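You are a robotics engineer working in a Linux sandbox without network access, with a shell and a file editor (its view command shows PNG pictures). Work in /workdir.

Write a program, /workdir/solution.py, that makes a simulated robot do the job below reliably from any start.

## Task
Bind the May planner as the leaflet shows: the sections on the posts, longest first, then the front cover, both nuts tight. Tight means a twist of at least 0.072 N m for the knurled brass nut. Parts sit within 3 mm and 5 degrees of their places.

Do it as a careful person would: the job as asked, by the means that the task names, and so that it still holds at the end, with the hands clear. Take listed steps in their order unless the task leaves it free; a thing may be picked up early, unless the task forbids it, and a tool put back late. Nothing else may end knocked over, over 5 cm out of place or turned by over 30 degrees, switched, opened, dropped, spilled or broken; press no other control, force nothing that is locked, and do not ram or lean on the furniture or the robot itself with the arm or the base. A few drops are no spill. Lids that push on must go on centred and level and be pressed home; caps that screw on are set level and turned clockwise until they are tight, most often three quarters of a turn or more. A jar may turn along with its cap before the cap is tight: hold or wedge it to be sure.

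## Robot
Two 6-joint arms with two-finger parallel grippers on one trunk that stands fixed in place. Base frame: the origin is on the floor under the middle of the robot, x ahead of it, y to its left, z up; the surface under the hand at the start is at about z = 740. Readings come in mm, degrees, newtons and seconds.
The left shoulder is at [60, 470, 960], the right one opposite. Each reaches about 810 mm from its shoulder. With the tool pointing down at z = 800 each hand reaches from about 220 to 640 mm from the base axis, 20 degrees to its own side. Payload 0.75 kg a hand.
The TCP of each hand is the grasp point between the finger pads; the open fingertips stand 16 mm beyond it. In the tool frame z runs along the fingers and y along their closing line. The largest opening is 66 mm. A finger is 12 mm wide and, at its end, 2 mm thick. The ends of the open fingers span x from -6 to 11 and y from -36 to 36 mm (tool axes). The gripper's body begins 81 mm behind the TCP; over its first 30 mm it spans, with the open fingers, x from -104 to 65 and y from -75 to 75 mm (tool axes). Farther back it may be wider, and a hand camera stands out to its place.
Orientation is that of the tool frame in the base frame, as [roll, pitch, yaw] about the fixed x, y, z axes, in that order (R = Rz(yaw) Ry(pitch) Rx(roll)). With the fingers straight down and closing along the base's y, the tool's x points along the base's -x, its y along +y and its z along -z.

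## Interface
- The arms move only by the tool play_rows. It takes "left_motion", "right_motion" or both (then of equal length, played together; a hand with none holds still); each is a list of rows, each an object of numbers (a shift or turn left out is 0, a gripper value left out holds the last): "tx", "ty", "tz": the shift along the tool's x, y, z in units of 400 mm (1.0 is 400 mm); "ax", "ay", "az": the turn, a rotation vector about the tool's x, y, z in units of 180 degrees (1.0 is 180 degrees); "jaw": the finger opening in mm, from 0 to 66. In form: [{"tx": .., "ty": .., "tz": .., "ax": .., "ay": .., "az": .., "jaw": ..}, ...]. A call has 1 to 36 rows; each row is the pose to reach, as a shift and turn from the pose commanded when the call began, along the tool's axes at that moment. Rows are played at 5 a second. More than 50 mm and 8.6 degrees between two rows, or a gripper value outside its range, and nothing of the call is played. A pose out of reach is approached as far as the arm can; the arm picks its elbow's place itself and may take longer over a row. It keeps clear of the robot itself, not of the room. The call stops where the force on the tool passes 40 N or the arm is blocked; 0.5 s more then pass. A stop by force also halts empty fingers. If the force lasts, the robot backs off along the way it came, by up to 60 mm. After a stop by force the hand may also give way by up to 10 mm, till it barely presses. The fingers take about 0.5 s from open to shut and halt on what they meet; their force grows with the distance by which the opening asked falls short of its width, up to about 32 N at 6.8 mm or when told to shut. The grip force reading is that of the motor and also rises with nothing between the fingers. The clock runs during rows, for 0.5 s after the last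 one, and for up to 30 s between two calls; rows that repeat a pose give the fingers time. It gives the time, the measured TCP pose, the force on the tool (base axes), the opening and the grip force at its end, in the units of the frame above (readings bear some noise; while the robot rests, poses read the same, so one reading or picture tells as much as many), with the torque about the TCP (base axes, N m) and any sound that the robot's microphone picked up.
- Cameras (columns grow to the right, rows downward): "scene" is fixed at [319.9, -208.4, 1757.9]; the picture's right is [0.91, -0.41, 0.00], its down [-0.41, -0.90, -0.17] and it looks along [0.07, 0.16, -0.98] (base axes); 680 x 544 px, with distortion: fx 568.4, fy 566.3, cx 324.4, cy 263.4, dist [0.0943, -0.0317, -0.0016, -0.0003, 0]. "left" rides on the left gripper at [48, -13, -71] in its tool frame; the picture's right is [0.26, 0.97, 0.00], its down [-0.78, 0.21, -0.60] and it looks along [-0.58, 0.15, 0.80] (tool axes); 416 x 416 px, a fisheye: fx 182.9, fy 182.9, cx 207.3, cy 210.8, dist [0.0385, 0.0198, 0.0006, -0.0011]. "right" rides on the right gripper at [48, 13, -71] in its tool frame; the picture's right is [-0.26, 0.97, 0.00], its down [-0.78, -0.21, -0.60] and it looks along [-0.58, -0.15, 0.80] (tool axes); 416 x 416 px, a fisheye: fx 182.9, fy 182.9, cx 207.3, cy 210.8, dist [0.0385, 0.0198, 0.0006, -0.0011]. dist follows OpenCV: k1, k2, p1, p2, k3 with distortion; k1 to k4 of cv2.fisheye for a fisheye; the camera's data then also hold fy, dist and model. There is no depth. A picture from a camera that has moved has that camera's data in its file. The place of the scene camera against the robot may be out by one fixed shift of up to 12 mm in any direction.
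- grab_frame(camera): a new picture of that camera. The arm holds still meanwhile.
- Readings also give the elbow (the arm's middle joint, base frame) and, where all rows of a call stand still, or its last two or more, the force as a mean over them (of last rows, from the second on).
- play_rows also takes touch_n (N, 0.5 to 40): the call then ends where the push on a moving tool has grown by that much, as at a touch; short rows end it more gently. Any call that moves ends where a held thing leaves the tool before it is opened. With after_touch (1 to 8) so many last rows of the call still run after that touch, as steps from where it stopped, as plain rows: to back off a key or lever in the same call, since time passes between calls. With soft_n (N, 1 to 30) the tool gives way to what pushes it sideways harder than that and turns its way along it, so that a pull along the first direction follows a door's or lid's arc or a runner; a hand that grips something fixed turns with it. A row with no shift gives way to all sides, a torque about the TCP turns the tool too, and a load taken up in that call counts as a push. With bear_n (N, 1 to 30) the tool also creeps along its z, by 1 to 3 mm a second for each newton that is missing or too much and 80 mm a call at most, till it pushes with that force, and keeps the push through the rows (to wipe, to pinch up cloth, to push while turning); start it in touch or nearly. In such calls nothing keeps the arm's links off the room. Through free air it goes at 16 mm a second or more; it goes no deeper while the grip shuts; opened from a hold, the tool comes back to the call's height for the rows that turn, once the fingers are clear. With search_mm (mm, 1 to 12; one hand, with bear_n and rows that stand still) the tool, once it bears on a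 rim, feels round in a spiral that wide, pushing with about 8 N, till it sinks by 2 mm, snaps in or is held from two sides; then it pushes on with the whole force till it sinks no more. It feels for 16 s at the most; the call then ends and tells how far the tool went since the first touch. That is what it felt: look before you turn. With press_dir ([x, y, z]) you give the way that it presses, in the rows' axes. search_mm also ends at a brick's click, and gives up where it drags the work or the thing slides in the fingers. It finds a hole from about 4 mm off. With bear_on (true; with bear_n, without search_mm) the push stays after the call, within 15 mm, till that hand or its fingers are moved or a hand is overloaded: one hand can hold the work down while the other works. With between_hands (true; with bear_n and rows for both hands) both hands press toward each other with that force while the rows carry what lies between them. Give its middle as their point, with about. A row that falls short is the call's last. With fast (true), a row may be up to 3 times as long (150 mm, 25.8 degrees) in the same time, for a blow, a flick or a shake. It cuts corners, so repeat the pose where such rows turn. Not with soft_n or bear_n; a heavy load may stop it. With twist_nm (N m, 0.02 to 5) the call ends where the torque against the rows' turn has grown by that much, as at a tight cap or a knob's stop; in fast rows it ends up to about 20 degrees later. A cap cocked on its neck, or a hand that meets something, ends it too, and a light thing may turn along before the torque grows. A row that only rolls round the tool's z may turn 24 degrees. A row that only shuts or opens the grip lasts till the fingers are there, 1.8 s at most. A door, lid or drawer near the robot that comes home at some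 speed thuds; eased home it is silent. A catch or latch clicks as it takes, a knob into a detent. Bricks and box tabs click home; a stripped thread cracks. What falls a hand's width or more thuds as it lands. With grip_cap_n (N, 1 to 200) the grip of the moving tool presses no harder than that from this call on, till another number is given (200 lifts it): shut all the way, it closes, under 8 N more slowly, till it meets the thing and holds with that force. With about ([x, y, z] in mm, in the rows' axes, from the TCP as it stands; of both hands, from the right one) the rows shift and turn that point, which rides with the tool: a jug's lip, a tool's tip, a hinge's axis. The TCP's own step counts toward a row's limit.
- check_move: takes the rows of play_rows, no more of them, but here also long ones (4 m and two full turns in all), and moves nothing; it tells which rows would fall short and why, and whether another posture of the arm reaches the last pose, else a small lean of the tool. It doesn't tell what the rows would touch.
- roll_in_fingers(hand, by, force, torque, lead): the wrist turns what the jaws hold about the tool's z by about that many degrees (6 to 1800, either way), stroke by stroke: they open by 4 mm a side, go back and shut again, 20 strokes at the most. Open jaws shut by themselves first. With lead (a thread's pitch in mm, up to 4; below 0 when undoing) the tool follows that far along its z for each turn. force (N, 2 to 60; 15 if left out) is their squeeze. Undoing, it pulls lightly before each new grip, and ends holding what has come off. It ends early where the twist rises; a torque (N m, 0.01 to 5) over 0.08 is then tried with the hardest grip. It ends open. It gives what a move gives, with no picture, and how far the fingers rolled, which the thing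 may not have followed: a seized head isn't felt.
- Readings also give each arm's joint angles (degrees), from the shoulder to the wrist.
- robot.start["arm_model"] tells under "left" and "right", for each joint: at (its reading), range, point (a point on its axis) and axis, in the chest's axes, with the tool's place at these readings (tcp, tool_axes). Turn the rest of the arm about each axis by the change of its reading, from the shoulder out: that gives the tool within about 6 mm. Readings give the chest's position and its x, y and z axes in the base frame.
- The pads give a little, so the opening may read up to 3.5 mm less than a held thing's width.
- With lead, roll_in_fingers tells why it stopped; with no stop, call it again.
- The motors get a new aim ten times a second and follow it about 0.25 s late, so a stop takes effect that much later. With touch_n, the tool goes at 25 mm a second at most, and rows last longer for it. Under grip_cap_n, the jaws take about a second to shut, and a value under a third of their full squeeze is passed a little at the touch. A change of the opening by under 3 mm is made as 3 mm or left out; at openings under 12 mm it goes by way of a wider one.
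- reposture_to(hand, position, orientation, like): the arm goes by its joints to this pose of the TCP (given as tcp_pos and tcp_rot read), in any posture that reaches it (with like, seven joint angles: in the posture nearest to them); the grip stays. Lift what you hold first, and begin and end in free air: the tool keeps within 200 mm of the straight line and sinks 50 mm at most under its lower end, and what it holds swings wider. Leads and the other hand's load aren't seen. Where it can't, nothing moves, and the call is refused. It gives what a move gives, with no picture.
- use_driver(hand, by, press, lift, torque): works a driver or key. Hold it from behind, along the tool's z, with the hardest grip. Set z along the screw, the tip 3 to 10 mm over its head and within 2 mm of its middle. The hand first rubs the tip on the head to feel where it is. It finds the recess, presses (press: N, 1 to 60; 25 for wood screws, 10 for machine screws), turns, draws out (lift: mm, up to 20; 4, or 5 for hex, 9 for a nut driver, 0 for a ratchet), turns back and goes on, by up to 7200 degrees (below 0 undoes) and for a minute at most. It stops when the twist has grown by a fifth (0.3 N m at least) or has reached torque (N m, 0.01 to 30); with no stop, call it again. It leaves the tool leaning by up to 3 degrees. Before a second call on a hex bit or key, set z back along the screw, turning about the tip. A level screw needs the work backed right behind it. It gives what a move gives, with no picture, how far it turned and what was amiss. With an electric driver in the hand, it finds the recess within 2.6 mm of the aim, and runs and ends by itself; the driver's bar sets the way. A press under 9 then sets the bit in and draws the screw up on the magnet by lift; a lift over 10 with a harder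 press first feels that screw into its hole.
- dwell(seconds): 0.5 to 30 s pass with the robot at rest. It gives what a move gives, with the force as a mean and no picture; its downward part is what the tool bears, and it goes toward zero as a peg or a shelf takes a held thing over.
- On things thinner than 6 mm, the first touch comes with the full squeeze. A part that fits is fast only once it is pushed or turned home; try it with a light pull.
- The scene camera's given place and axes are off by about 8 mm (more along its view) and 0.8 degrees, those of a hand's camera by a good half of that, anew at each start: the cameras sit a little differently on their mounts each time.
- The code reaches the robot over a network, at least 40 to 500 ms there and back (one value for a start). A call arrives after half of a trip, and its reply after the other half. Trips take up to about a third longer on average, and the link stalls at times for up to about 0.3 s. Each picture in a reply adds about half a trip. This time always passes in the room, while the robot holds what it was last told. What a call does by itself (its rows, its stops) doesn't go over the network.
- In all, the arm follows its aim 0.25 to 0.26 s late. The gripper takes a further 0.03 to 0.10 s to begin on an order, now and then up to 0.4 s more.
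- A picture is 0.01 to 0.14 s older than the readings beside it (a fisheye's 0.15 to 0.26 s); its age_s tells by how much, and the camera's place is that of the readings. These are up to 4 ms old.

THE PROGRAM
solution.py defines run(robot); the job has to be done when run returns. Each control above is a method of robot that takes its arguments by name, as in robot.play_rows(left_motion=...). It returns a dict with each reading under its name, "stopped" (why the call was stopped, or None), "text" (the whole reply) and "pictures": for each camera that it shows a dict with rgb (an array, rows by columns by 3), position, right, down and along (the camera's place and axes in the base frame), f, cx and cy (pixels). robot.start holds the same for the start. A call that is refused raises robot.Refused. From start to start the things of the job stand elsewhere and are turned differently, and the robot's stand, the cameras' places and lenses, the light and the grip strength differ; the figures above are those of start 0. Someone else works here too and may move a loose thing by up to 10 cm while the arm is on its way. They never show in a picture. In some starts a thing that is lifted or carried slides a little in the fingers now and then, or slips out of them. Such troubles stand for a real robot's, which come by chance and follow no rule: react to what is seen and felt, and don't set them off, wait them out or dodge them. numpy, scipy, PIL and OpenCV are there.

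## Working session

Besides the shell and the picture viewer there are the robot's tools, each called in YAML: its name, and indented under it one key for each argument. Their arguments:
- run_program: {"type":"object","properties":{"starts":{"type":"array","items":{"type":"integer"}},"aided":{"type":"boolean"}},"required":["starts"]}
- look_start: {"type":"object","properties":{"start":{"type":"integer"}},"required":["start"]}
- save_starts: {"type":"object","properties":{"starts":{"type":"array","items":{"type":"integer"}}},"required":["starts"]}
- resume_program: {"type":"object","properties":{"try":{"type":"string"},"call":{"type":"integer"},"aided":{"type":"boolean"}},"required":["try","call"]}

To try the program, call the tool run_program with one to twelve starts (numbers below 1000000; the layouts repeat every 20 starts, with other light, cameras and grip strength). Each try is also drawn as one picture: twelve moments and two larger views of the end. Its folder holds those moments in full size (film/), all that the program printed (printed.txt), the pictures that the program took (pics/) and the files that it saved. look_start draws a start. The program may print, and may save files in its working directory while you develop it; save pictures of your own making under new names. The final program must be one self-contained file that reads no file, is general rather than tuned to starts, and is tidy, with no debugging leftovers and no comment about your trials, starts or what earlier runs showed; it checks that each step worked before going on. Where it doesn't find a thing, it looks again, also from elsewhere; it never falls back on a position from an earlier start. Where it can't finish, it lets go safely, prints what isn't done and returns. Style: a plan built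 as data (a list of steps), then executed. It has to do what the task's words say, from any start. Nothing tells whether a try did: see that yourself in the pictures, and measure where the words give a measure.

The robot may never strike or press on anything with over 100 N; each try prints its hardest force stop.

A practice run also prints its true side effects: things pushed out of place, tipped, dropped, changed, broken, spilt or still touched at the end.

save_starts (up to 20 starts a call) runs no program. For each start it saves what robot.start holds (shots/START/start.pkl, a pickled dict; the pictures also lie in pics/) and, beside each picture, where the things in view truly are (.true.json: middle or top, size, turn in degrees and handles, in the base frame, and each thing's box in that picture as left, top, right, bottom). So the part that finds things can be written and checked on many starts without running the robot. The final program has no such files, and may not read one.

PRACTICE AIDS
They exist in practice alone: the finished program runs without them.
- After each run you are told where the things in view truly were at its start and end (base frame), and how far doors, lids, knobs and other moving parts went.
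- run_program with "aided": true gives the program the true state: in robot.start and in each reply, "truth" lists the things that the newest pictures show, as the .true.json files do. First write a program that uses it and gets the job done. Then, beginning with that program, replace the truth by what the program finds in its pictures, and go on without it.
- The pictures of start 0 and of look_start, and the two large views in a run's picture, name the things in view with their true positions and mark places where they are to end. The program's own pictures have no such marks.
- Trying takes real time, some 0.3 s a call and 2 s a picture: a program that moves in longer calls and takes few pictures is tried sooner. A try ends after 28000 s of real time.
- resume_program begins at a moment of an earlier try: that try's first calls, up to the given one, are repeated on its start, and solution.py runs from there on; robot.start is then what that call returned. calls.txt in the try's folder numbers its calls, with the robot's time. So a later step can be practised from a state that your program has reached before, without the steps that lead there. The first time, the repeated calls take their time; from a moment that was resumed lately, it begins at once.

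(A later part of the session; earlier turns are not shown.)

View /tmp/m0.png

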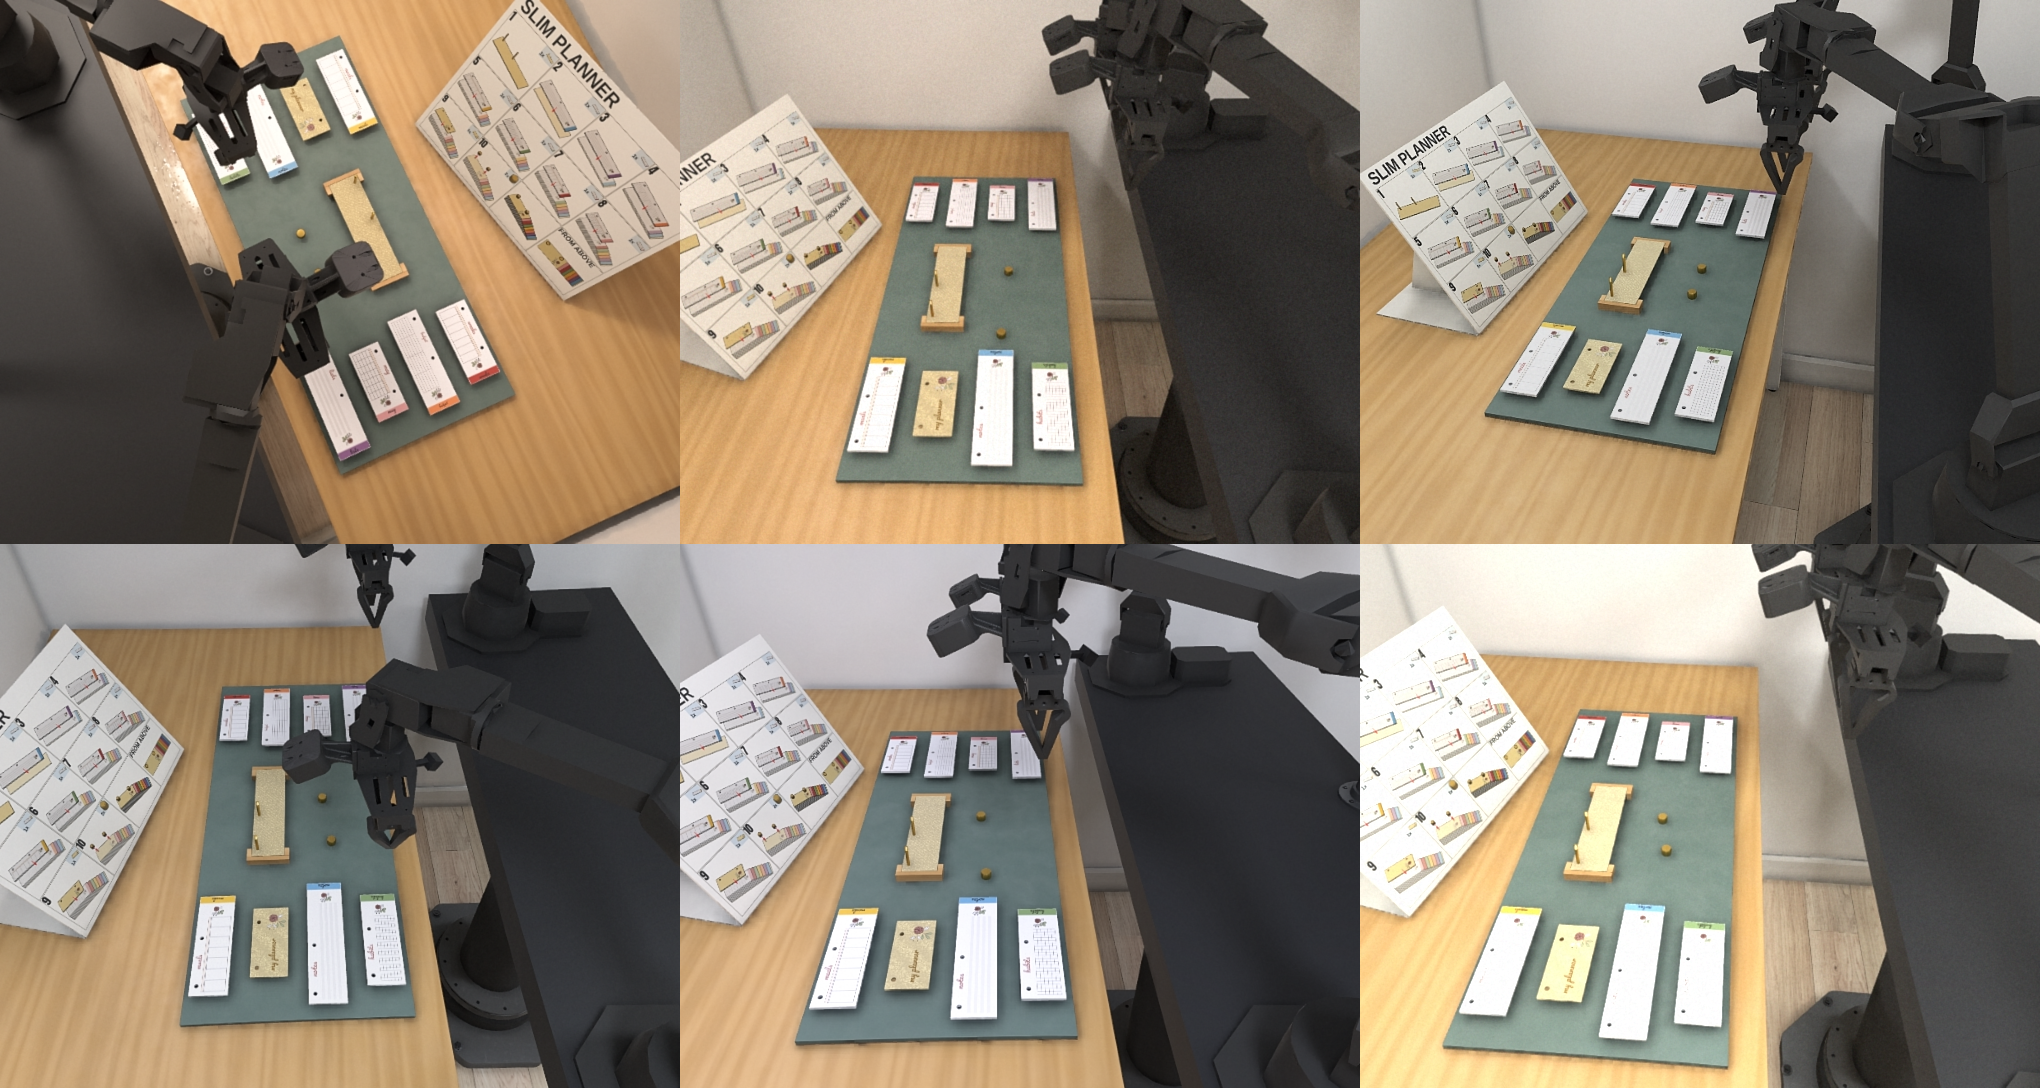

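View /tmp/leaf.png

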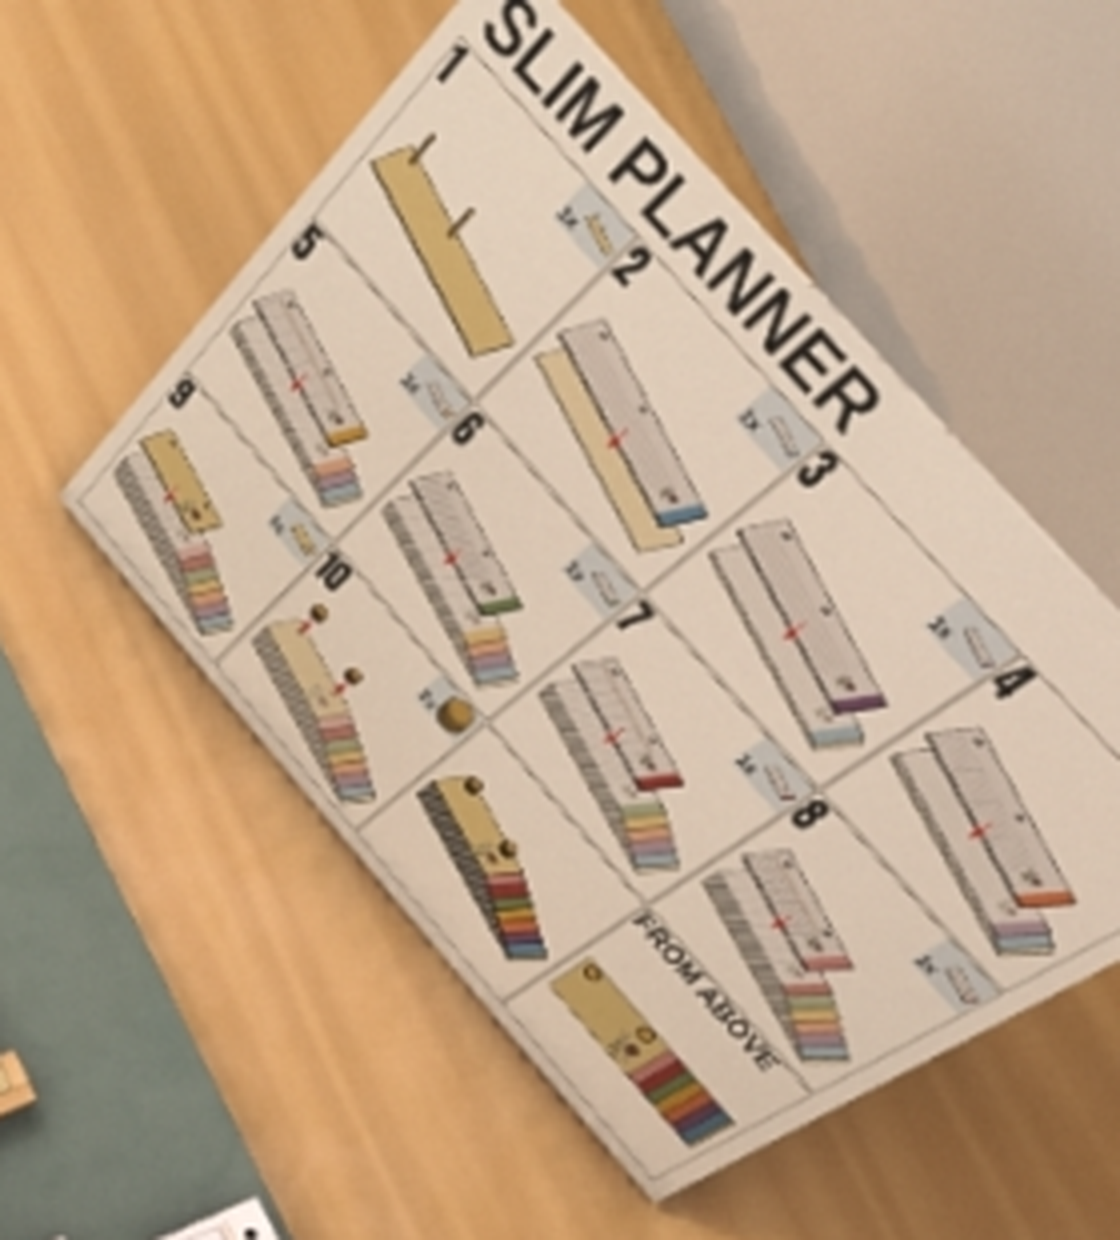

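View /tmp/m6.png

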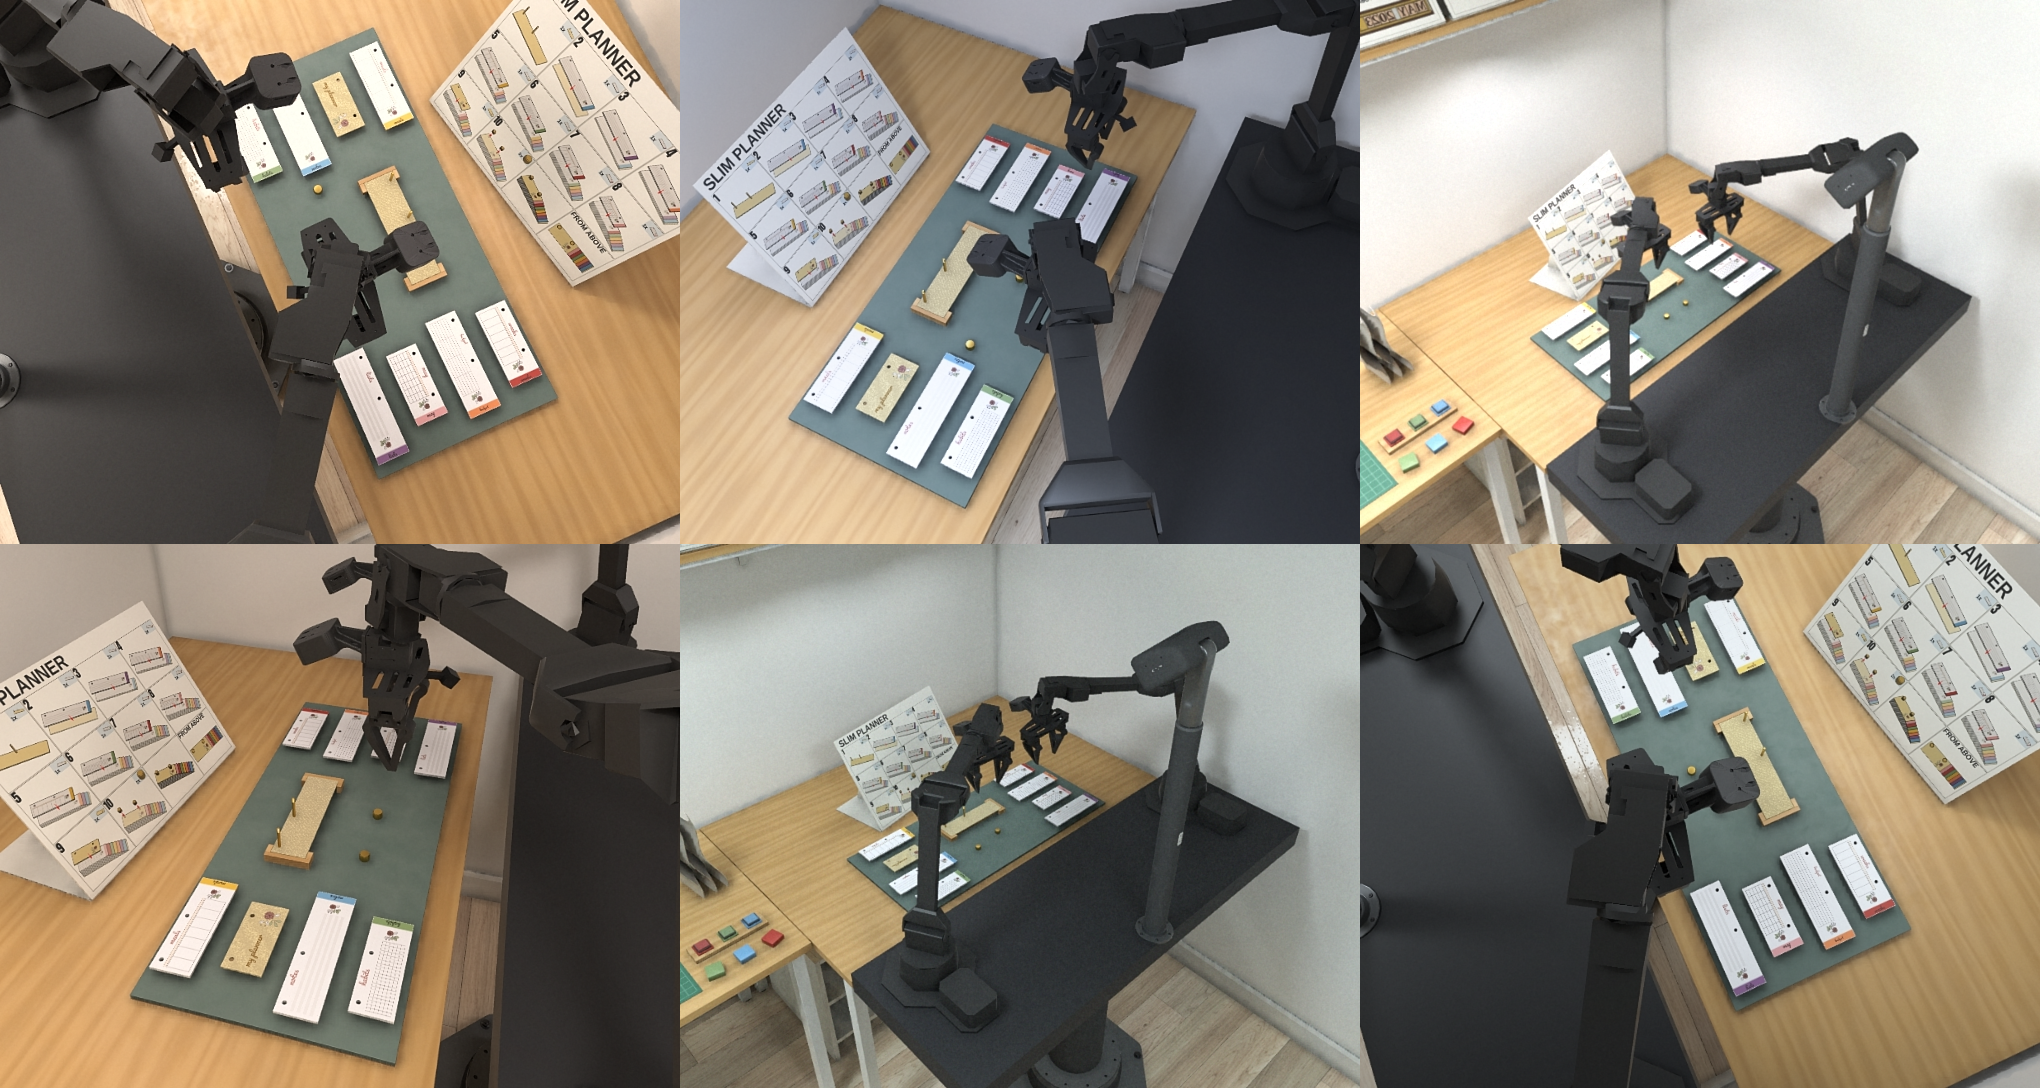

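View /tmp/m12.png

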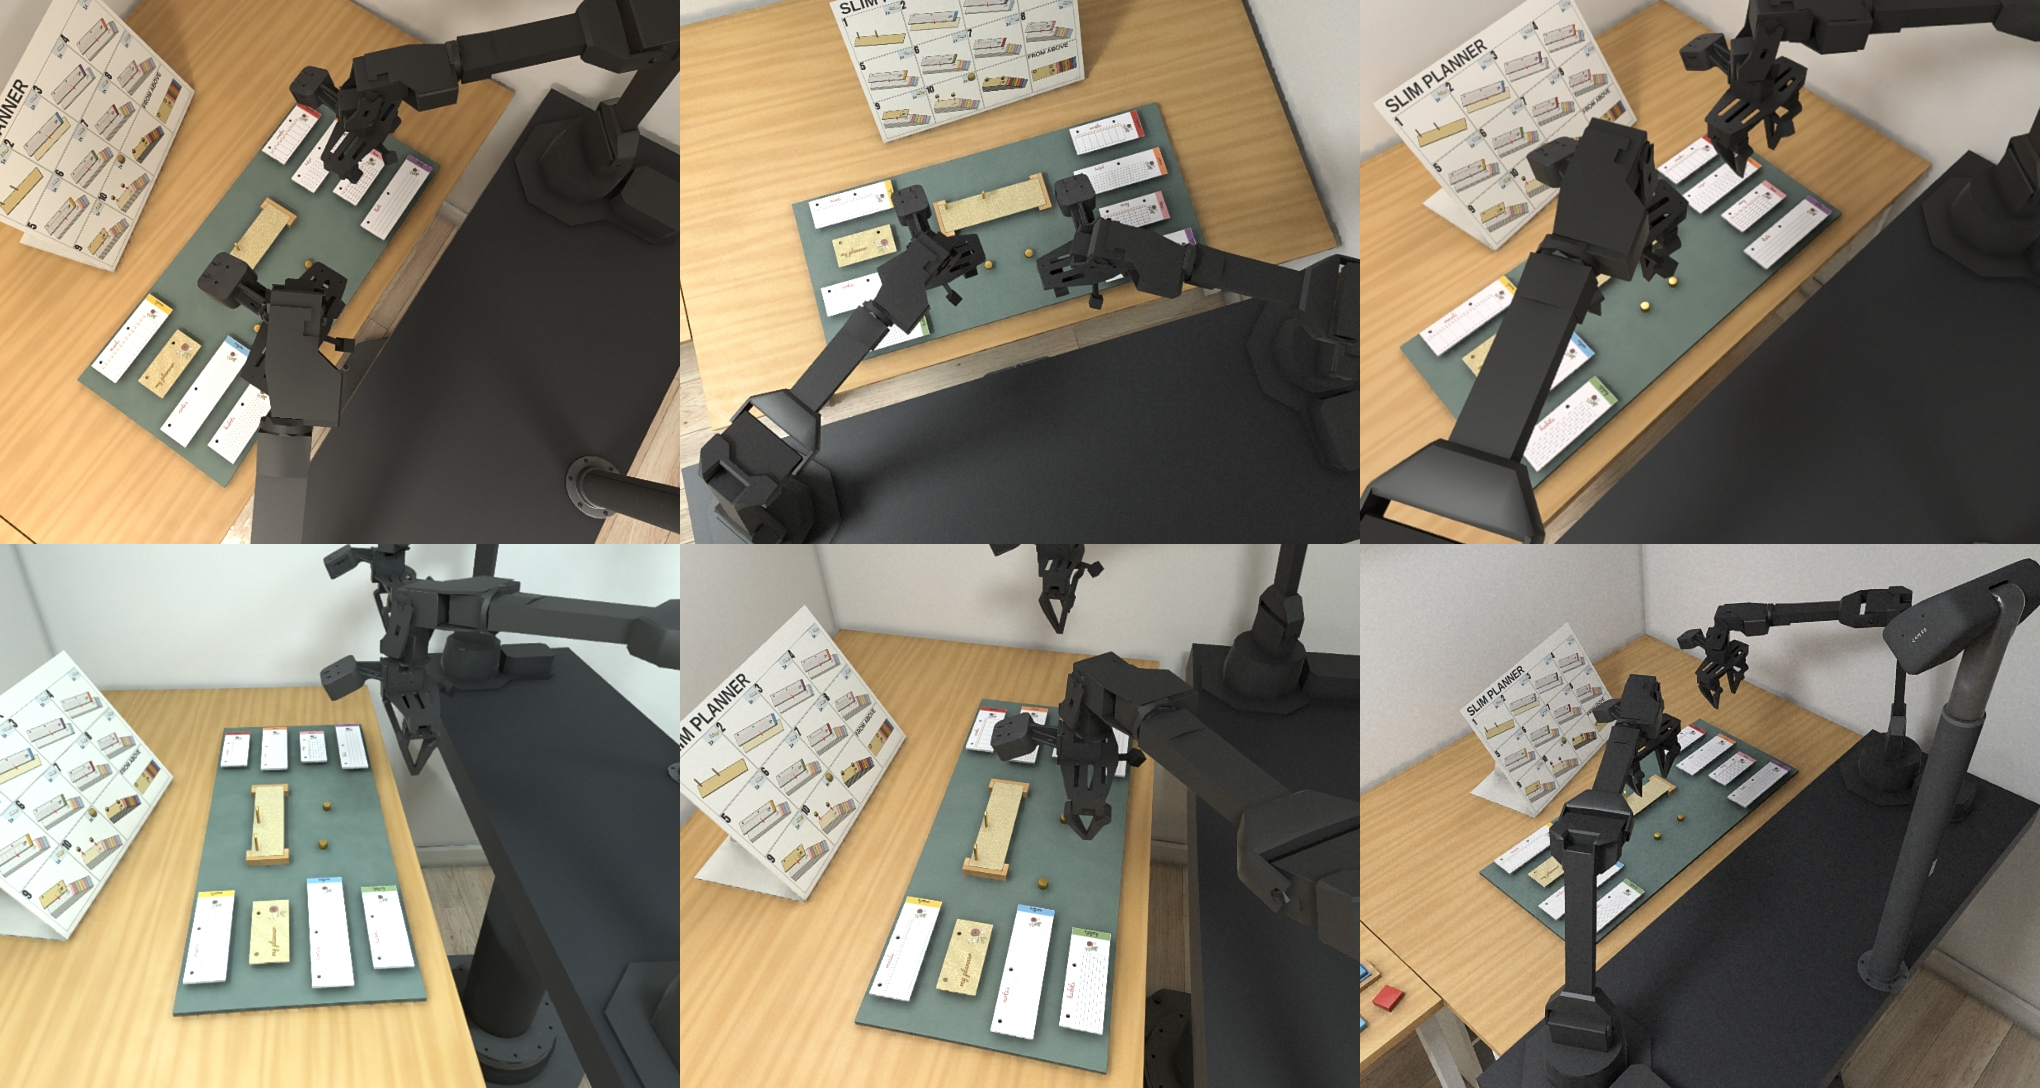

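```bash
cd /workdir; python3 -c "
from PIL import Image
im=Image.open('shots/4/pics/000_scene.png').crop((110,170,410,520)).resize((1200,1400),Image.LANCZOS); im.save('/tmp/a.png')
"; python3 -c "import cv2,scipy,numpy;print(cv2.__version__,scipy.__version__,numpy.__version__)"; pip list 2>/dev/null | head -40
```

```text
4.12.0 1.16.1 2.3.5
```

View /tmp/a.png

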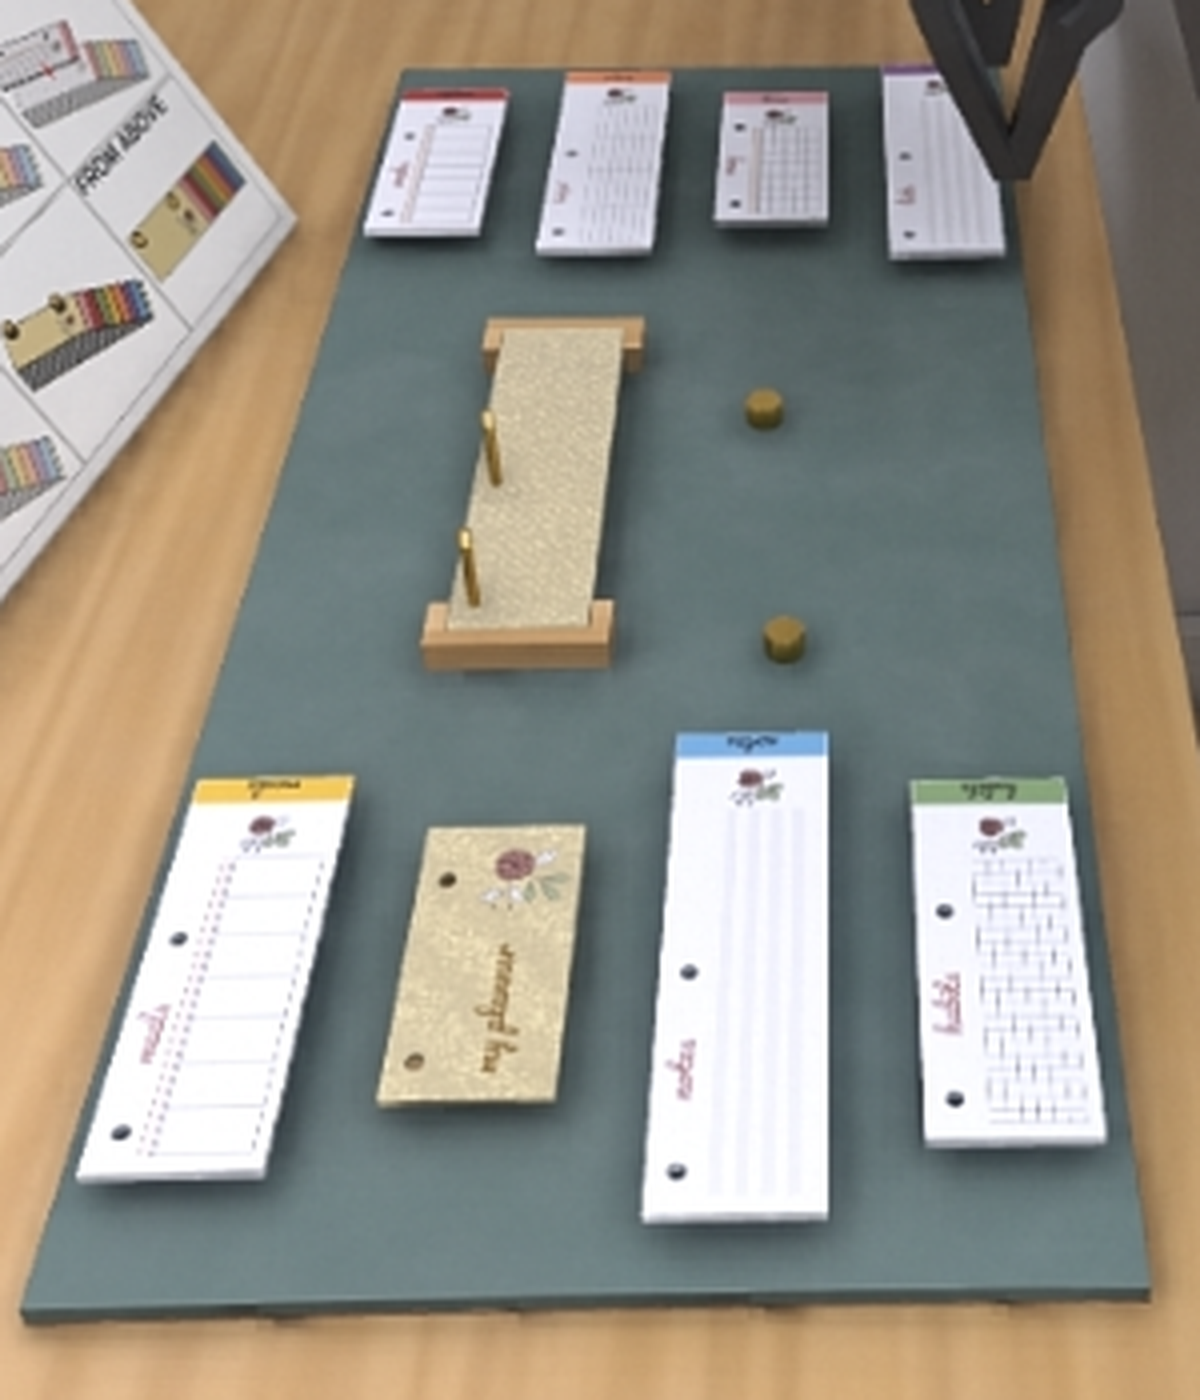

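```bash
mkdir -p /workdir/dev; cd /workdir; cat > dev/base0.py <<'EOF'
import numpy as np, pickle, time
from scipy.spatial.transform import Rotation as Rot

def T_of(pos, R):
    T=np.eye(4); T[:3,:3]=R; T[:3,3]=pos; return T
def read_pose(r, side):
    return T_of(r[side+'_tcp_pos'], Rot.from_euler('xyz', r[side+'_tcp_rot'], degrees=True).as_matrix())
def down(yaw, lean=0.0, lean_dir=0.0):
    """tool x points along azimuth yaw; wrist displaced toward azimuth lean_dir"""
    a=np.radians(yaw); x=np.array([np.cos(a),np.sin(a),0]); z=np.array([0,0,-1.]); y=np.cross(z,x)
    R=np.c_[x,y,z]
    b=np.radians(lean_dir); ax=np.cross([0,0,1],[np.cos(b),np.sin(b),0])
    return Rot.from_rotvec(ax*np.radians(lean)).as_matrix()@R
def row(D, jaw=None):
    rv=Rot.from_matrix(D[:3,:3]).as_rotvec()/np.pi
    d=dict(tx=D[0,3]/400,ty=D[1,3]/400,tz=D[2,3]/400,ax=rv[0],ay=rv[1],az=rv[2])
    d={k:float(v) for k,v in d.items()}
    if jaw is not None: d['jaw']=float(jaw)
    return d
def interp(A,B,s):
    rv=Rot.from_matrix(A[:3,:3].T@B[:3,:3]).as_rotvec()
    return T_of(A[:3,3]*(1-s)+B[:3,3]*s, A[:3,:3]@Rot.from_rotvec(rv*s).as_matrix())
class Bot:
    def __init__(s, robot):
        s.robot=robot; s.last=robot.start
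        s.cmd={h:read_pose(robot.start,h) for h in ('left','right')}
        s.log=[]
    def keep(s,r,tag=''):
        s.last=r; s.log.append((tag,{h:s.cmd[h].copy() for h in s.cmd},r)); return r
    def move(s, goals, jaw=None, step=25., turn=7., hold=0, **kw):
        n=1
        for h,G in goals.items():
            D=np.linalg.inv(s.cmd[h])@G
            n=max(n,int(np.ceil(np.linalg.norm(D[:3,3])/step)),int(np.ceil(np.degrees(Rot.from_matrix(D[:3,:3]).magnitude())/turn)))
        n=min(n,36-hold)
        a={}
        for h,G in goals.items():
            inv=np.linalg.inv(s.cmd[h])
            a[h+'_motion']=[row(inv@interp(s.cmd[h],G,min(1,(i+1)/n)),jaw) for i in range(n+hold)]
        r=s.robot.play_rows(**a,**kw)
        for h,G in goals.items(): s.cmd[h]=G.copy()
        if r['stopped']:
            print('stopped',r['stopped'])
            for h in goals: s.cmd[h]=read_pose(r,h)
        return s.keep(r,'move')
    def grab(s,c,tag=''):
        return s.keep(s.robot.grab_frame(camera=c),'grab '+tag)
    def show(s,h):
        M=read_pose(s.last,h); D=np.linalg.inv(s.cmd[h])@M
        print(h,'t',s.last['clock'],'pos',M[:3,3].round(1),'err',(M[:3,3]-s.cmd[h][:3,3]).round(1),'rot err',np.degrees(s.cmd[h][:3,:3]@Rot.from_matrix(D[:3,:3]).as_rotvec()).round(2),'F',s.last[h+'_force'],'tq',s.last[h+'_wrist_torque'],'w',s.last[h+'_gripper_width'],s.last[h+'_gripper_force'],'q',s.last[h+'_joint angles'])
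    def save(s):
        pickle.dump(s.log,open('log.pkl','wb'))
EOF
cat > dev/e1.py <<'EOF'
def run(robot):
    b=Bot(robot)
    for h,p in [('left',(508,61,811)),('right',(508,-19,811)),('left',(490,25,775)),('right',(608,-19,811))]:
        r=robot.check_move(**{h+'_motion':[row(np.linalg.inv(b.cmd[h])@T_of(p,down(180)))]})
        print(h,p,r['text'])
    t=time.time()
    r=b.move({'left':T_of((398,240,880),down(90)),'right':T_of((398,-240,880),down(-90))})
    print(time.time()-t, r['text'], list(r.keys()), list(r['pictures'].keys()))
    b.show('left');b.show('right')
    t=time.time()
    r=b.grab('left'); print(time.time()-t, r['text'], list(r.keys()))
    b.grab('right'); b.grab('scene')
    b.move({'left':T_of((398,260,810),down(90)),'right':T_of((398,-280,810),down(-90))})
    b.show('left');b.show('right')
    b.grab('left');b.grab('right');b.grab('scene')
    b.move({'left':T_of((398,260,880),down(90)),'right':T_of((398,-280,880),down(-90))})
    b.move({'left':T_of((460,100,850),down(90)),'right':T_of((460,-140,850),down(-90))})
    b.show('left');b.show('right')
    b.grab('left');b.grab('right');b.grab('scene')
    b.move({'left':T_of((460,100,850),down(90)),'right':T_of((460,-140,850),down(-90))},jaw=0,hold=4)
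    b.grab('left');b.grab('right');b.grab('scene')
    b.save()
EOF
cat dev/base0.py dev/e1.py > solution.py
```

```text
(no output)
```

run_program:
  starts: [4]
  aided: true

```text
start 4: the program ran to its end; ended at 18 s after 21 calls; force stops 0; side effects: none; picture: runs/003_start4/film.png
truly, at the start (base frame, mm): blue planner section middle [398.0, 230.0, 760.0], turned -90.0 degrees; purple planner section middle [313.0, -280.0, 760.0], turned -90.0 degrees; orange planner section middle [483.0, -280.0, 760.0], turned -90.0 degrees; yellow planner section middle [568.0, 230.0, 760.0], turned -90.0 degrees; green planner section middle [313.0, 230.0, 760.0], turned -90.0 degrees; red planner section middle [568.0, -280.0, 760.0], turned -90.0 degrees; pink planner section middle [398.0, -280.0, 760.0], turned -90.0 degrees; planner front cover middle [482.0, 230.0, 759.0], turned -90.0 degrees; knurled brass nut middle [387.0, 75.0, 755.0], turned 42.0 degrees; knurled brass nut middle [398.0, -73.0, 755.0], turned 161.0 degrees; binding board middle [440.0, -25.0, 752.0], turned -90.0 degrees; planner back board middle [490.0, -25.0, 781.0], turned -90.0 degrees
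truly, at the end (base frame, mm): blue planner section middle [398.0, 230.0, 760.0], turned -90.0 degrees; purple planner section middle [313.0, -280.0, 760.0], turned -90.0 degrees; orange planner section middle [483.0, -280.0, 760.0], turned -90.0 degrees; yellow planner section middle [568.0, 230.0, 760.0], turned -90.0 degrees; green planner section middle [313.0, 230.0, 760.0], turned -90.0 degrees; red planner section middle [568.0, -280.0, 760.0], turned -90.0 degrees; pink planner section middle [398.0, -280.0, 760.0], turned -90.0 degrees; planner front cover middle [482.0, 230.0, 759.0], turned -90.0 degrees; knurled brass nut middle [387.0, 75.0, 755.0], turned 42.0 degrees; knurled brass nut middle [398.0, -73.0, 755.0], turned 161.0 degrees; planner back board middle [490.0, -25.0, 781.0], turned -90.0 degrees; binding board middle [440.0, -25.0, 752.0], turned -90.0 degrees; binding leaflet middle [777.0, -66.0, 873.0], turned -103.0 degrees
reaches the last pose from here)
3.8243281841278076 clock: 4.7
left_tcp_pos: [398.6, 237.5, 886.1]
left_tcp_rot: [179.7, 0.7, 90.4]
left_force: [0.6, 0.3, 1.1]
left_wrist_torque: [-0.01, 0.03, 0.03]
left_gripper_width: 66.1
left_gripper_force: 0.0
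left_joint angles: [34.3, 17.1, 0.0, 101.5, 0.5, 60.8, -55.6]
left_elbow: [180.0, 388.1, 1229.1]
right_tcp_pos: [398.6, -235.5, 885.6]
right_tcp_rot: [-179.6, 0.6, -90.3]
right_force: [0.2, 0.2, 0.8]
right_wrist_torque: [-0.02, 0.04, -0.01]
right_gripper_width: 66.1
right_gripper_force: 0.1
right_joint angles: [34.6, 17.3, 0.0, 101.2, 0.3, 60.8, -55.3]
right_elbow: [179.9, -387.3, 1229.1]
left joints allow a turn about the tool's z of: [120.0, -230.0]
right joints allow a turn about the tool's z of: [230.0, -120.0]
chest position: [-0.1, -0.0, 959.9]
chest axes: [[1.0, 0.0, 0.0], [0.0, 1.0, 0.0], [0.0, 0.0, 1.0]] ['stopped', 'text', 'clock', 'left_tcp_pos', 'left_tcp_rot', 'left_force', 'left_wrist_torque', 'left_gripper_width', 'left_gripper_force', 'left_joint angles', 'left_elbow', 'right_tcp_pos', 'right_tcp_rot', 'right_force', 'right_wrist_torque', 'right_gripper_width', 'right_gripper_force', 'right_joint angles', 'right_elbow', "left joints allow a turn about the tool's z of", "right joints allow a turn about the tool's z of", 'chest position', 'chest axes', 'truth', 'pictures'] []
left t 4.7 pos [398.6 237.5 886.1] err [ 0.6 -2.5  6.1] rot err [-0.7 -0.3  0.4] F [0.6, 0.3, 1.1] tq [-0.01, 0.03, 0.03] w 66.1 0.0 q [34.3, 17.1, 0.0, 101.5, 0.5, 60.8, -55.6]
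right t 4.7 pos [ 398.6 -235.5  885.6] err [0.6 4.5 5.6] rot err [ 0.6 -0.4 -0.3] F [0.2, 0.2, 0.8] tq [-0.02, 0.04, -0.01] w 66.1 0.1 q [34.6, 17.3, 0.0, 101.2, 0.3, 60.8, -55.3]
0.9635879993438721 taken ['stopped', 'text', 'taken', 'truth', 'pictures']
left t 7.6 pos [399.6 255.9 814.4] err [ 1.6 -4.1  4.4] rot err [-0.8 -0.2  0.2] F [-0.2, -0.5, 0.0] tq [0.03, -0.02, 0.02] w 66.1 0.0 q [32.0, 23.4, 0.0, 107.8, 0.7, 48.3, -58.3]
right t 7.6 pos [ 400.1 -273.7  814.7] err [2.1 6.3 4.7] rot err [ 0.7 -0.4 -0.2] F [0.2, 0.4, 0.8] tq [0.0, 0.03, -0.07] w 66.1 0.1 q [29.8, 22.0, 0.0, 110.1, 0.5, 47.2, -60.4]
left t 12.6 pos [460.4 102.7 850.6] err [0.4 2.7 0.6] rot err [-0.   0.3  0.1] F [-2.7, 2.6, -0.4] tq [0.01, 0.05, 0.0] w 66.1 0.0 q [42.5, 45.1, 0.0, 60.2, 0.2, 74.9, -47.6]
right t 12.6 pos [ 459.  -143.1  852.1] err [-1.  -3.1  2.1] rot err [0.1 0.3 0.1] F [-2.5, -1.5, 1.4] tq [0.03, 0.0, 0.05] w 66.1 0.0 q [39.3, 39.0, 0.0, 71.3, 0.3, 69.9, -51.0]
```

```bash
cd /workdir; ls -R runs/003_start4; head -30 runs/003_start4/printed.txt; cat runs/003_start4/calls.txt | cut -c1-200; cat > dev/mont.py <<'EOF'
import sys
from PIL import Image
out=sys.argv[1]; cols=int(sys.argv[2]); sc=float(sys.argv[3]); fs=sys.argv[4:]
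ims=[Image.open(f).convert('RGB') for f in fs]
ims=[im.resize((int(im.width*sc),int(im.height*sc)),Image.LANCZOS) for im in ims]
w=max(i.width for i in ims); h=max(i.height for i in ims)
M=Image.new('RGB',(w*cols,h*((len(ims)+cols-1)//cols)))
for i,im in enumerate(ims): M.paste(im,((i%cols)*w,(i//cols)*h))
M.save(out)
EOF
python3 dev/mont.py /tmp/a.png 2 2 $(ls runs/003_start4/pics/*left.png | tail -4)
```

```text
runs/003_start4:
calls.txt
film
film.png
log.pkl
pics
printed.txt
solution.py

runs/003_start4/film:
00_0s.png
01_5s.png
02_5s.png
03_6s.png
04_6s.png
05_9s.png
06_9s.png
07_14s.png
08_14s.png
09_17s.png
10_17s.png
11_18s.png

runs/003_start4/pics:
000_left.json
000_left.png
000_right.json
000_right.png
000_scene.json
000_scene.png
006_left.json
006_left.png
007_right.json
007_right.png
009_scene.json
009_scene.png
011_left.json
011_left.png
012_right.json
012_right.png
013_scene.json
013_scene.png
016_left.json
016_left.png
017_right.json
017_right.png
018_scene.json
018_scene.png
020_left.json
020_left.png
021_right.json
021_right.png
022_scene.json
022_scene.png
left (508, 61, 811) left hand would fall short: row 1 (row 1: joint 2 at its end (1 is at the shoulder); short by 9.0 mm and 0.0 degrees; no clear posture reaches the last pose from here; it does with the tool turned by [-11.0, -11.0, 0.0] degrees about the base axes)
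right (508, -19, 811) right hand would fall short: row 1 (row 1: joint 2 at its end (1 is at the shoulder); short by 47.0 mm and 0.0 degrees; no clear posture reaches the last pose from here; it does with the tool turned by [21.0, -21.0, 0.0] degrees about the base axes)
left (490, 25, 775) left hand would fall short: row 1 (row 1: joint 2 at its end (1 is at the shoulder); short by 29.0 mm and 0.0 degrees; no clear posture reaches the last pose from here; it does with the tool turned by [-30.0, 0.0, 0.0] degrees about the base axes)
right (608, -19, 811) right hand would fall short: row 1 (row 1: joint 2 at its end (1 is at the shoulder); short by 146.0 mm and 0.0 degrees; no clear posture reaches the last pose from here)
3.8243281841278076 clock: 4.7
left_tcp_pos: [398.6, 237.5, 886.1]
left_tcp_rot: [179.7, 0.7, 90.4]
left_force: [0.6, 0.3, 1.1]
left_wrist_torque: [-0.01, 0.03, 0.03]
left_gripper_width: 66.1
left_gripper_force: 0.0
left_joint angles: [34.3, 17.1, 0.0, 101.5, 0.5, 60.8, -55.6]
left_elbow: [180.0, 388.1, 1229.1]
right_tcp_pos: [398.6, -235.5, 885.6]
right_tcp_rot: [-179.6, 0.6, -90.3]
right_force: [0.2, 0.2, 0.8]
right_wrist_torque: [-0.02, 0.04, -0.01]
right_gripper_width: 66.1
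right_gripper_force: 0.1
right_joint angles: [34.6, 17.3, 0.0, 101.2, 0.3, 60.8, -55.3]
right_elbow: [179.9, -387.3, 1229.1]
left joints allow a turn about the tool's z of: [120.0, -230.0]
right joints allow a turn about the tool's z of: [230.0, -120.0]
chest position: [-0.1, -0.0, 959.9]
chest axes: [[1.0, 0.0, 0.0], [0.0, 1.0, 0.0], [0.0, 0.0, 1.0]] ['stopped', 'text', 'clock', 'left_tcp_pos', 'left_tcp_rot', 'left_force', 'left_wrist_torque', 'left_gripper_width', 'left_gripper_force', 'left_joint angles', 'left_elbow', 'right_tcp_pos', 'right_tcp_rot', 'right_force', 'right_wrist_torque', 'right_gripper_width', 'right_gripper_force', 'right_joint angles', 'right_elbow', "left joints allow a turn about the tool's z of", "right joints allow a turn about the tool's z of", 'chest position', 'chest axes', 'truth', 'pictures'] []
left t 4.7 pos [398.6 237.5 886.1] err [ 0.6 -2.5  6.1] rot err [-0.7 -0.3  0.4] F [0.6, 0.3, 1.1] tq [-0.01, 0.03, 0.03] w 66.1 0.0 q [34.3, 17.1, 0.0, 101.5, 0.5, 60.8, -55.6]
right t 4.7 pos [ 398.6 -235.5  885.6] err [0.6 4.5 5.6] rot err [ 0.6 -0.4 -0.3] F [0.2, 0.2, 0.8] tq [-0.02, 0.04, -0.01] w 66.1 0.1 q [34.6, 17.3, 0.0, 101.2, 0.3, 60.8, -55.3]
0.9635879993438721 taken ['stopped', 'text', 'taken', 'truth', 'pictures']
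left t 7.6 pos [399.6 255.9 814.4] err [ 1.6 -4.1  4.4] rot err [-0.8 -0.2  0.2] F [-0.2, -0.5, 0.0] tq [0.03, -0.02, 0.02] w 66.1 0.0 q [32.0, 23.4, 0.0, 107.8, 0.7, 48.3, -58.3]
right t 7.6 pos [ 400.1 -273.7  814.7] err [2.1 6.3 4.7] rot err [ 0.7 -0.4 -0.2] F [0.2, 0.4, 0.8] tq [0.0, 0.03, -0.07] w 66.1 0.1 q [29.8, 22.0, 0.0, 110.1, 0.5, 47.2, -60.4]
1 0.2 s check_move
2 0.6 s check_move
3 0.9 s check_move
4 1.2 s check_move
5 4.7 s play_rows
6 4.9 s grab_frame
7 5.4 s grab_frame
8 5.8 s grab_frame
9 7.6 s play_rows
10 7.9 s grab_frame
11 8.3 s grab_frame
12 8.8 s grab_frame
13 10.3 s play_rows
14 12.6 s play_rows
15 12.9 s grab_frame
16 13.4 s grab_frame
17 13.8 s grab_frame
18 16.2 s play_rows
19 16.4 s grab_frame
20 16.9 s grab_frame
21 17.3 s grab_frame
```

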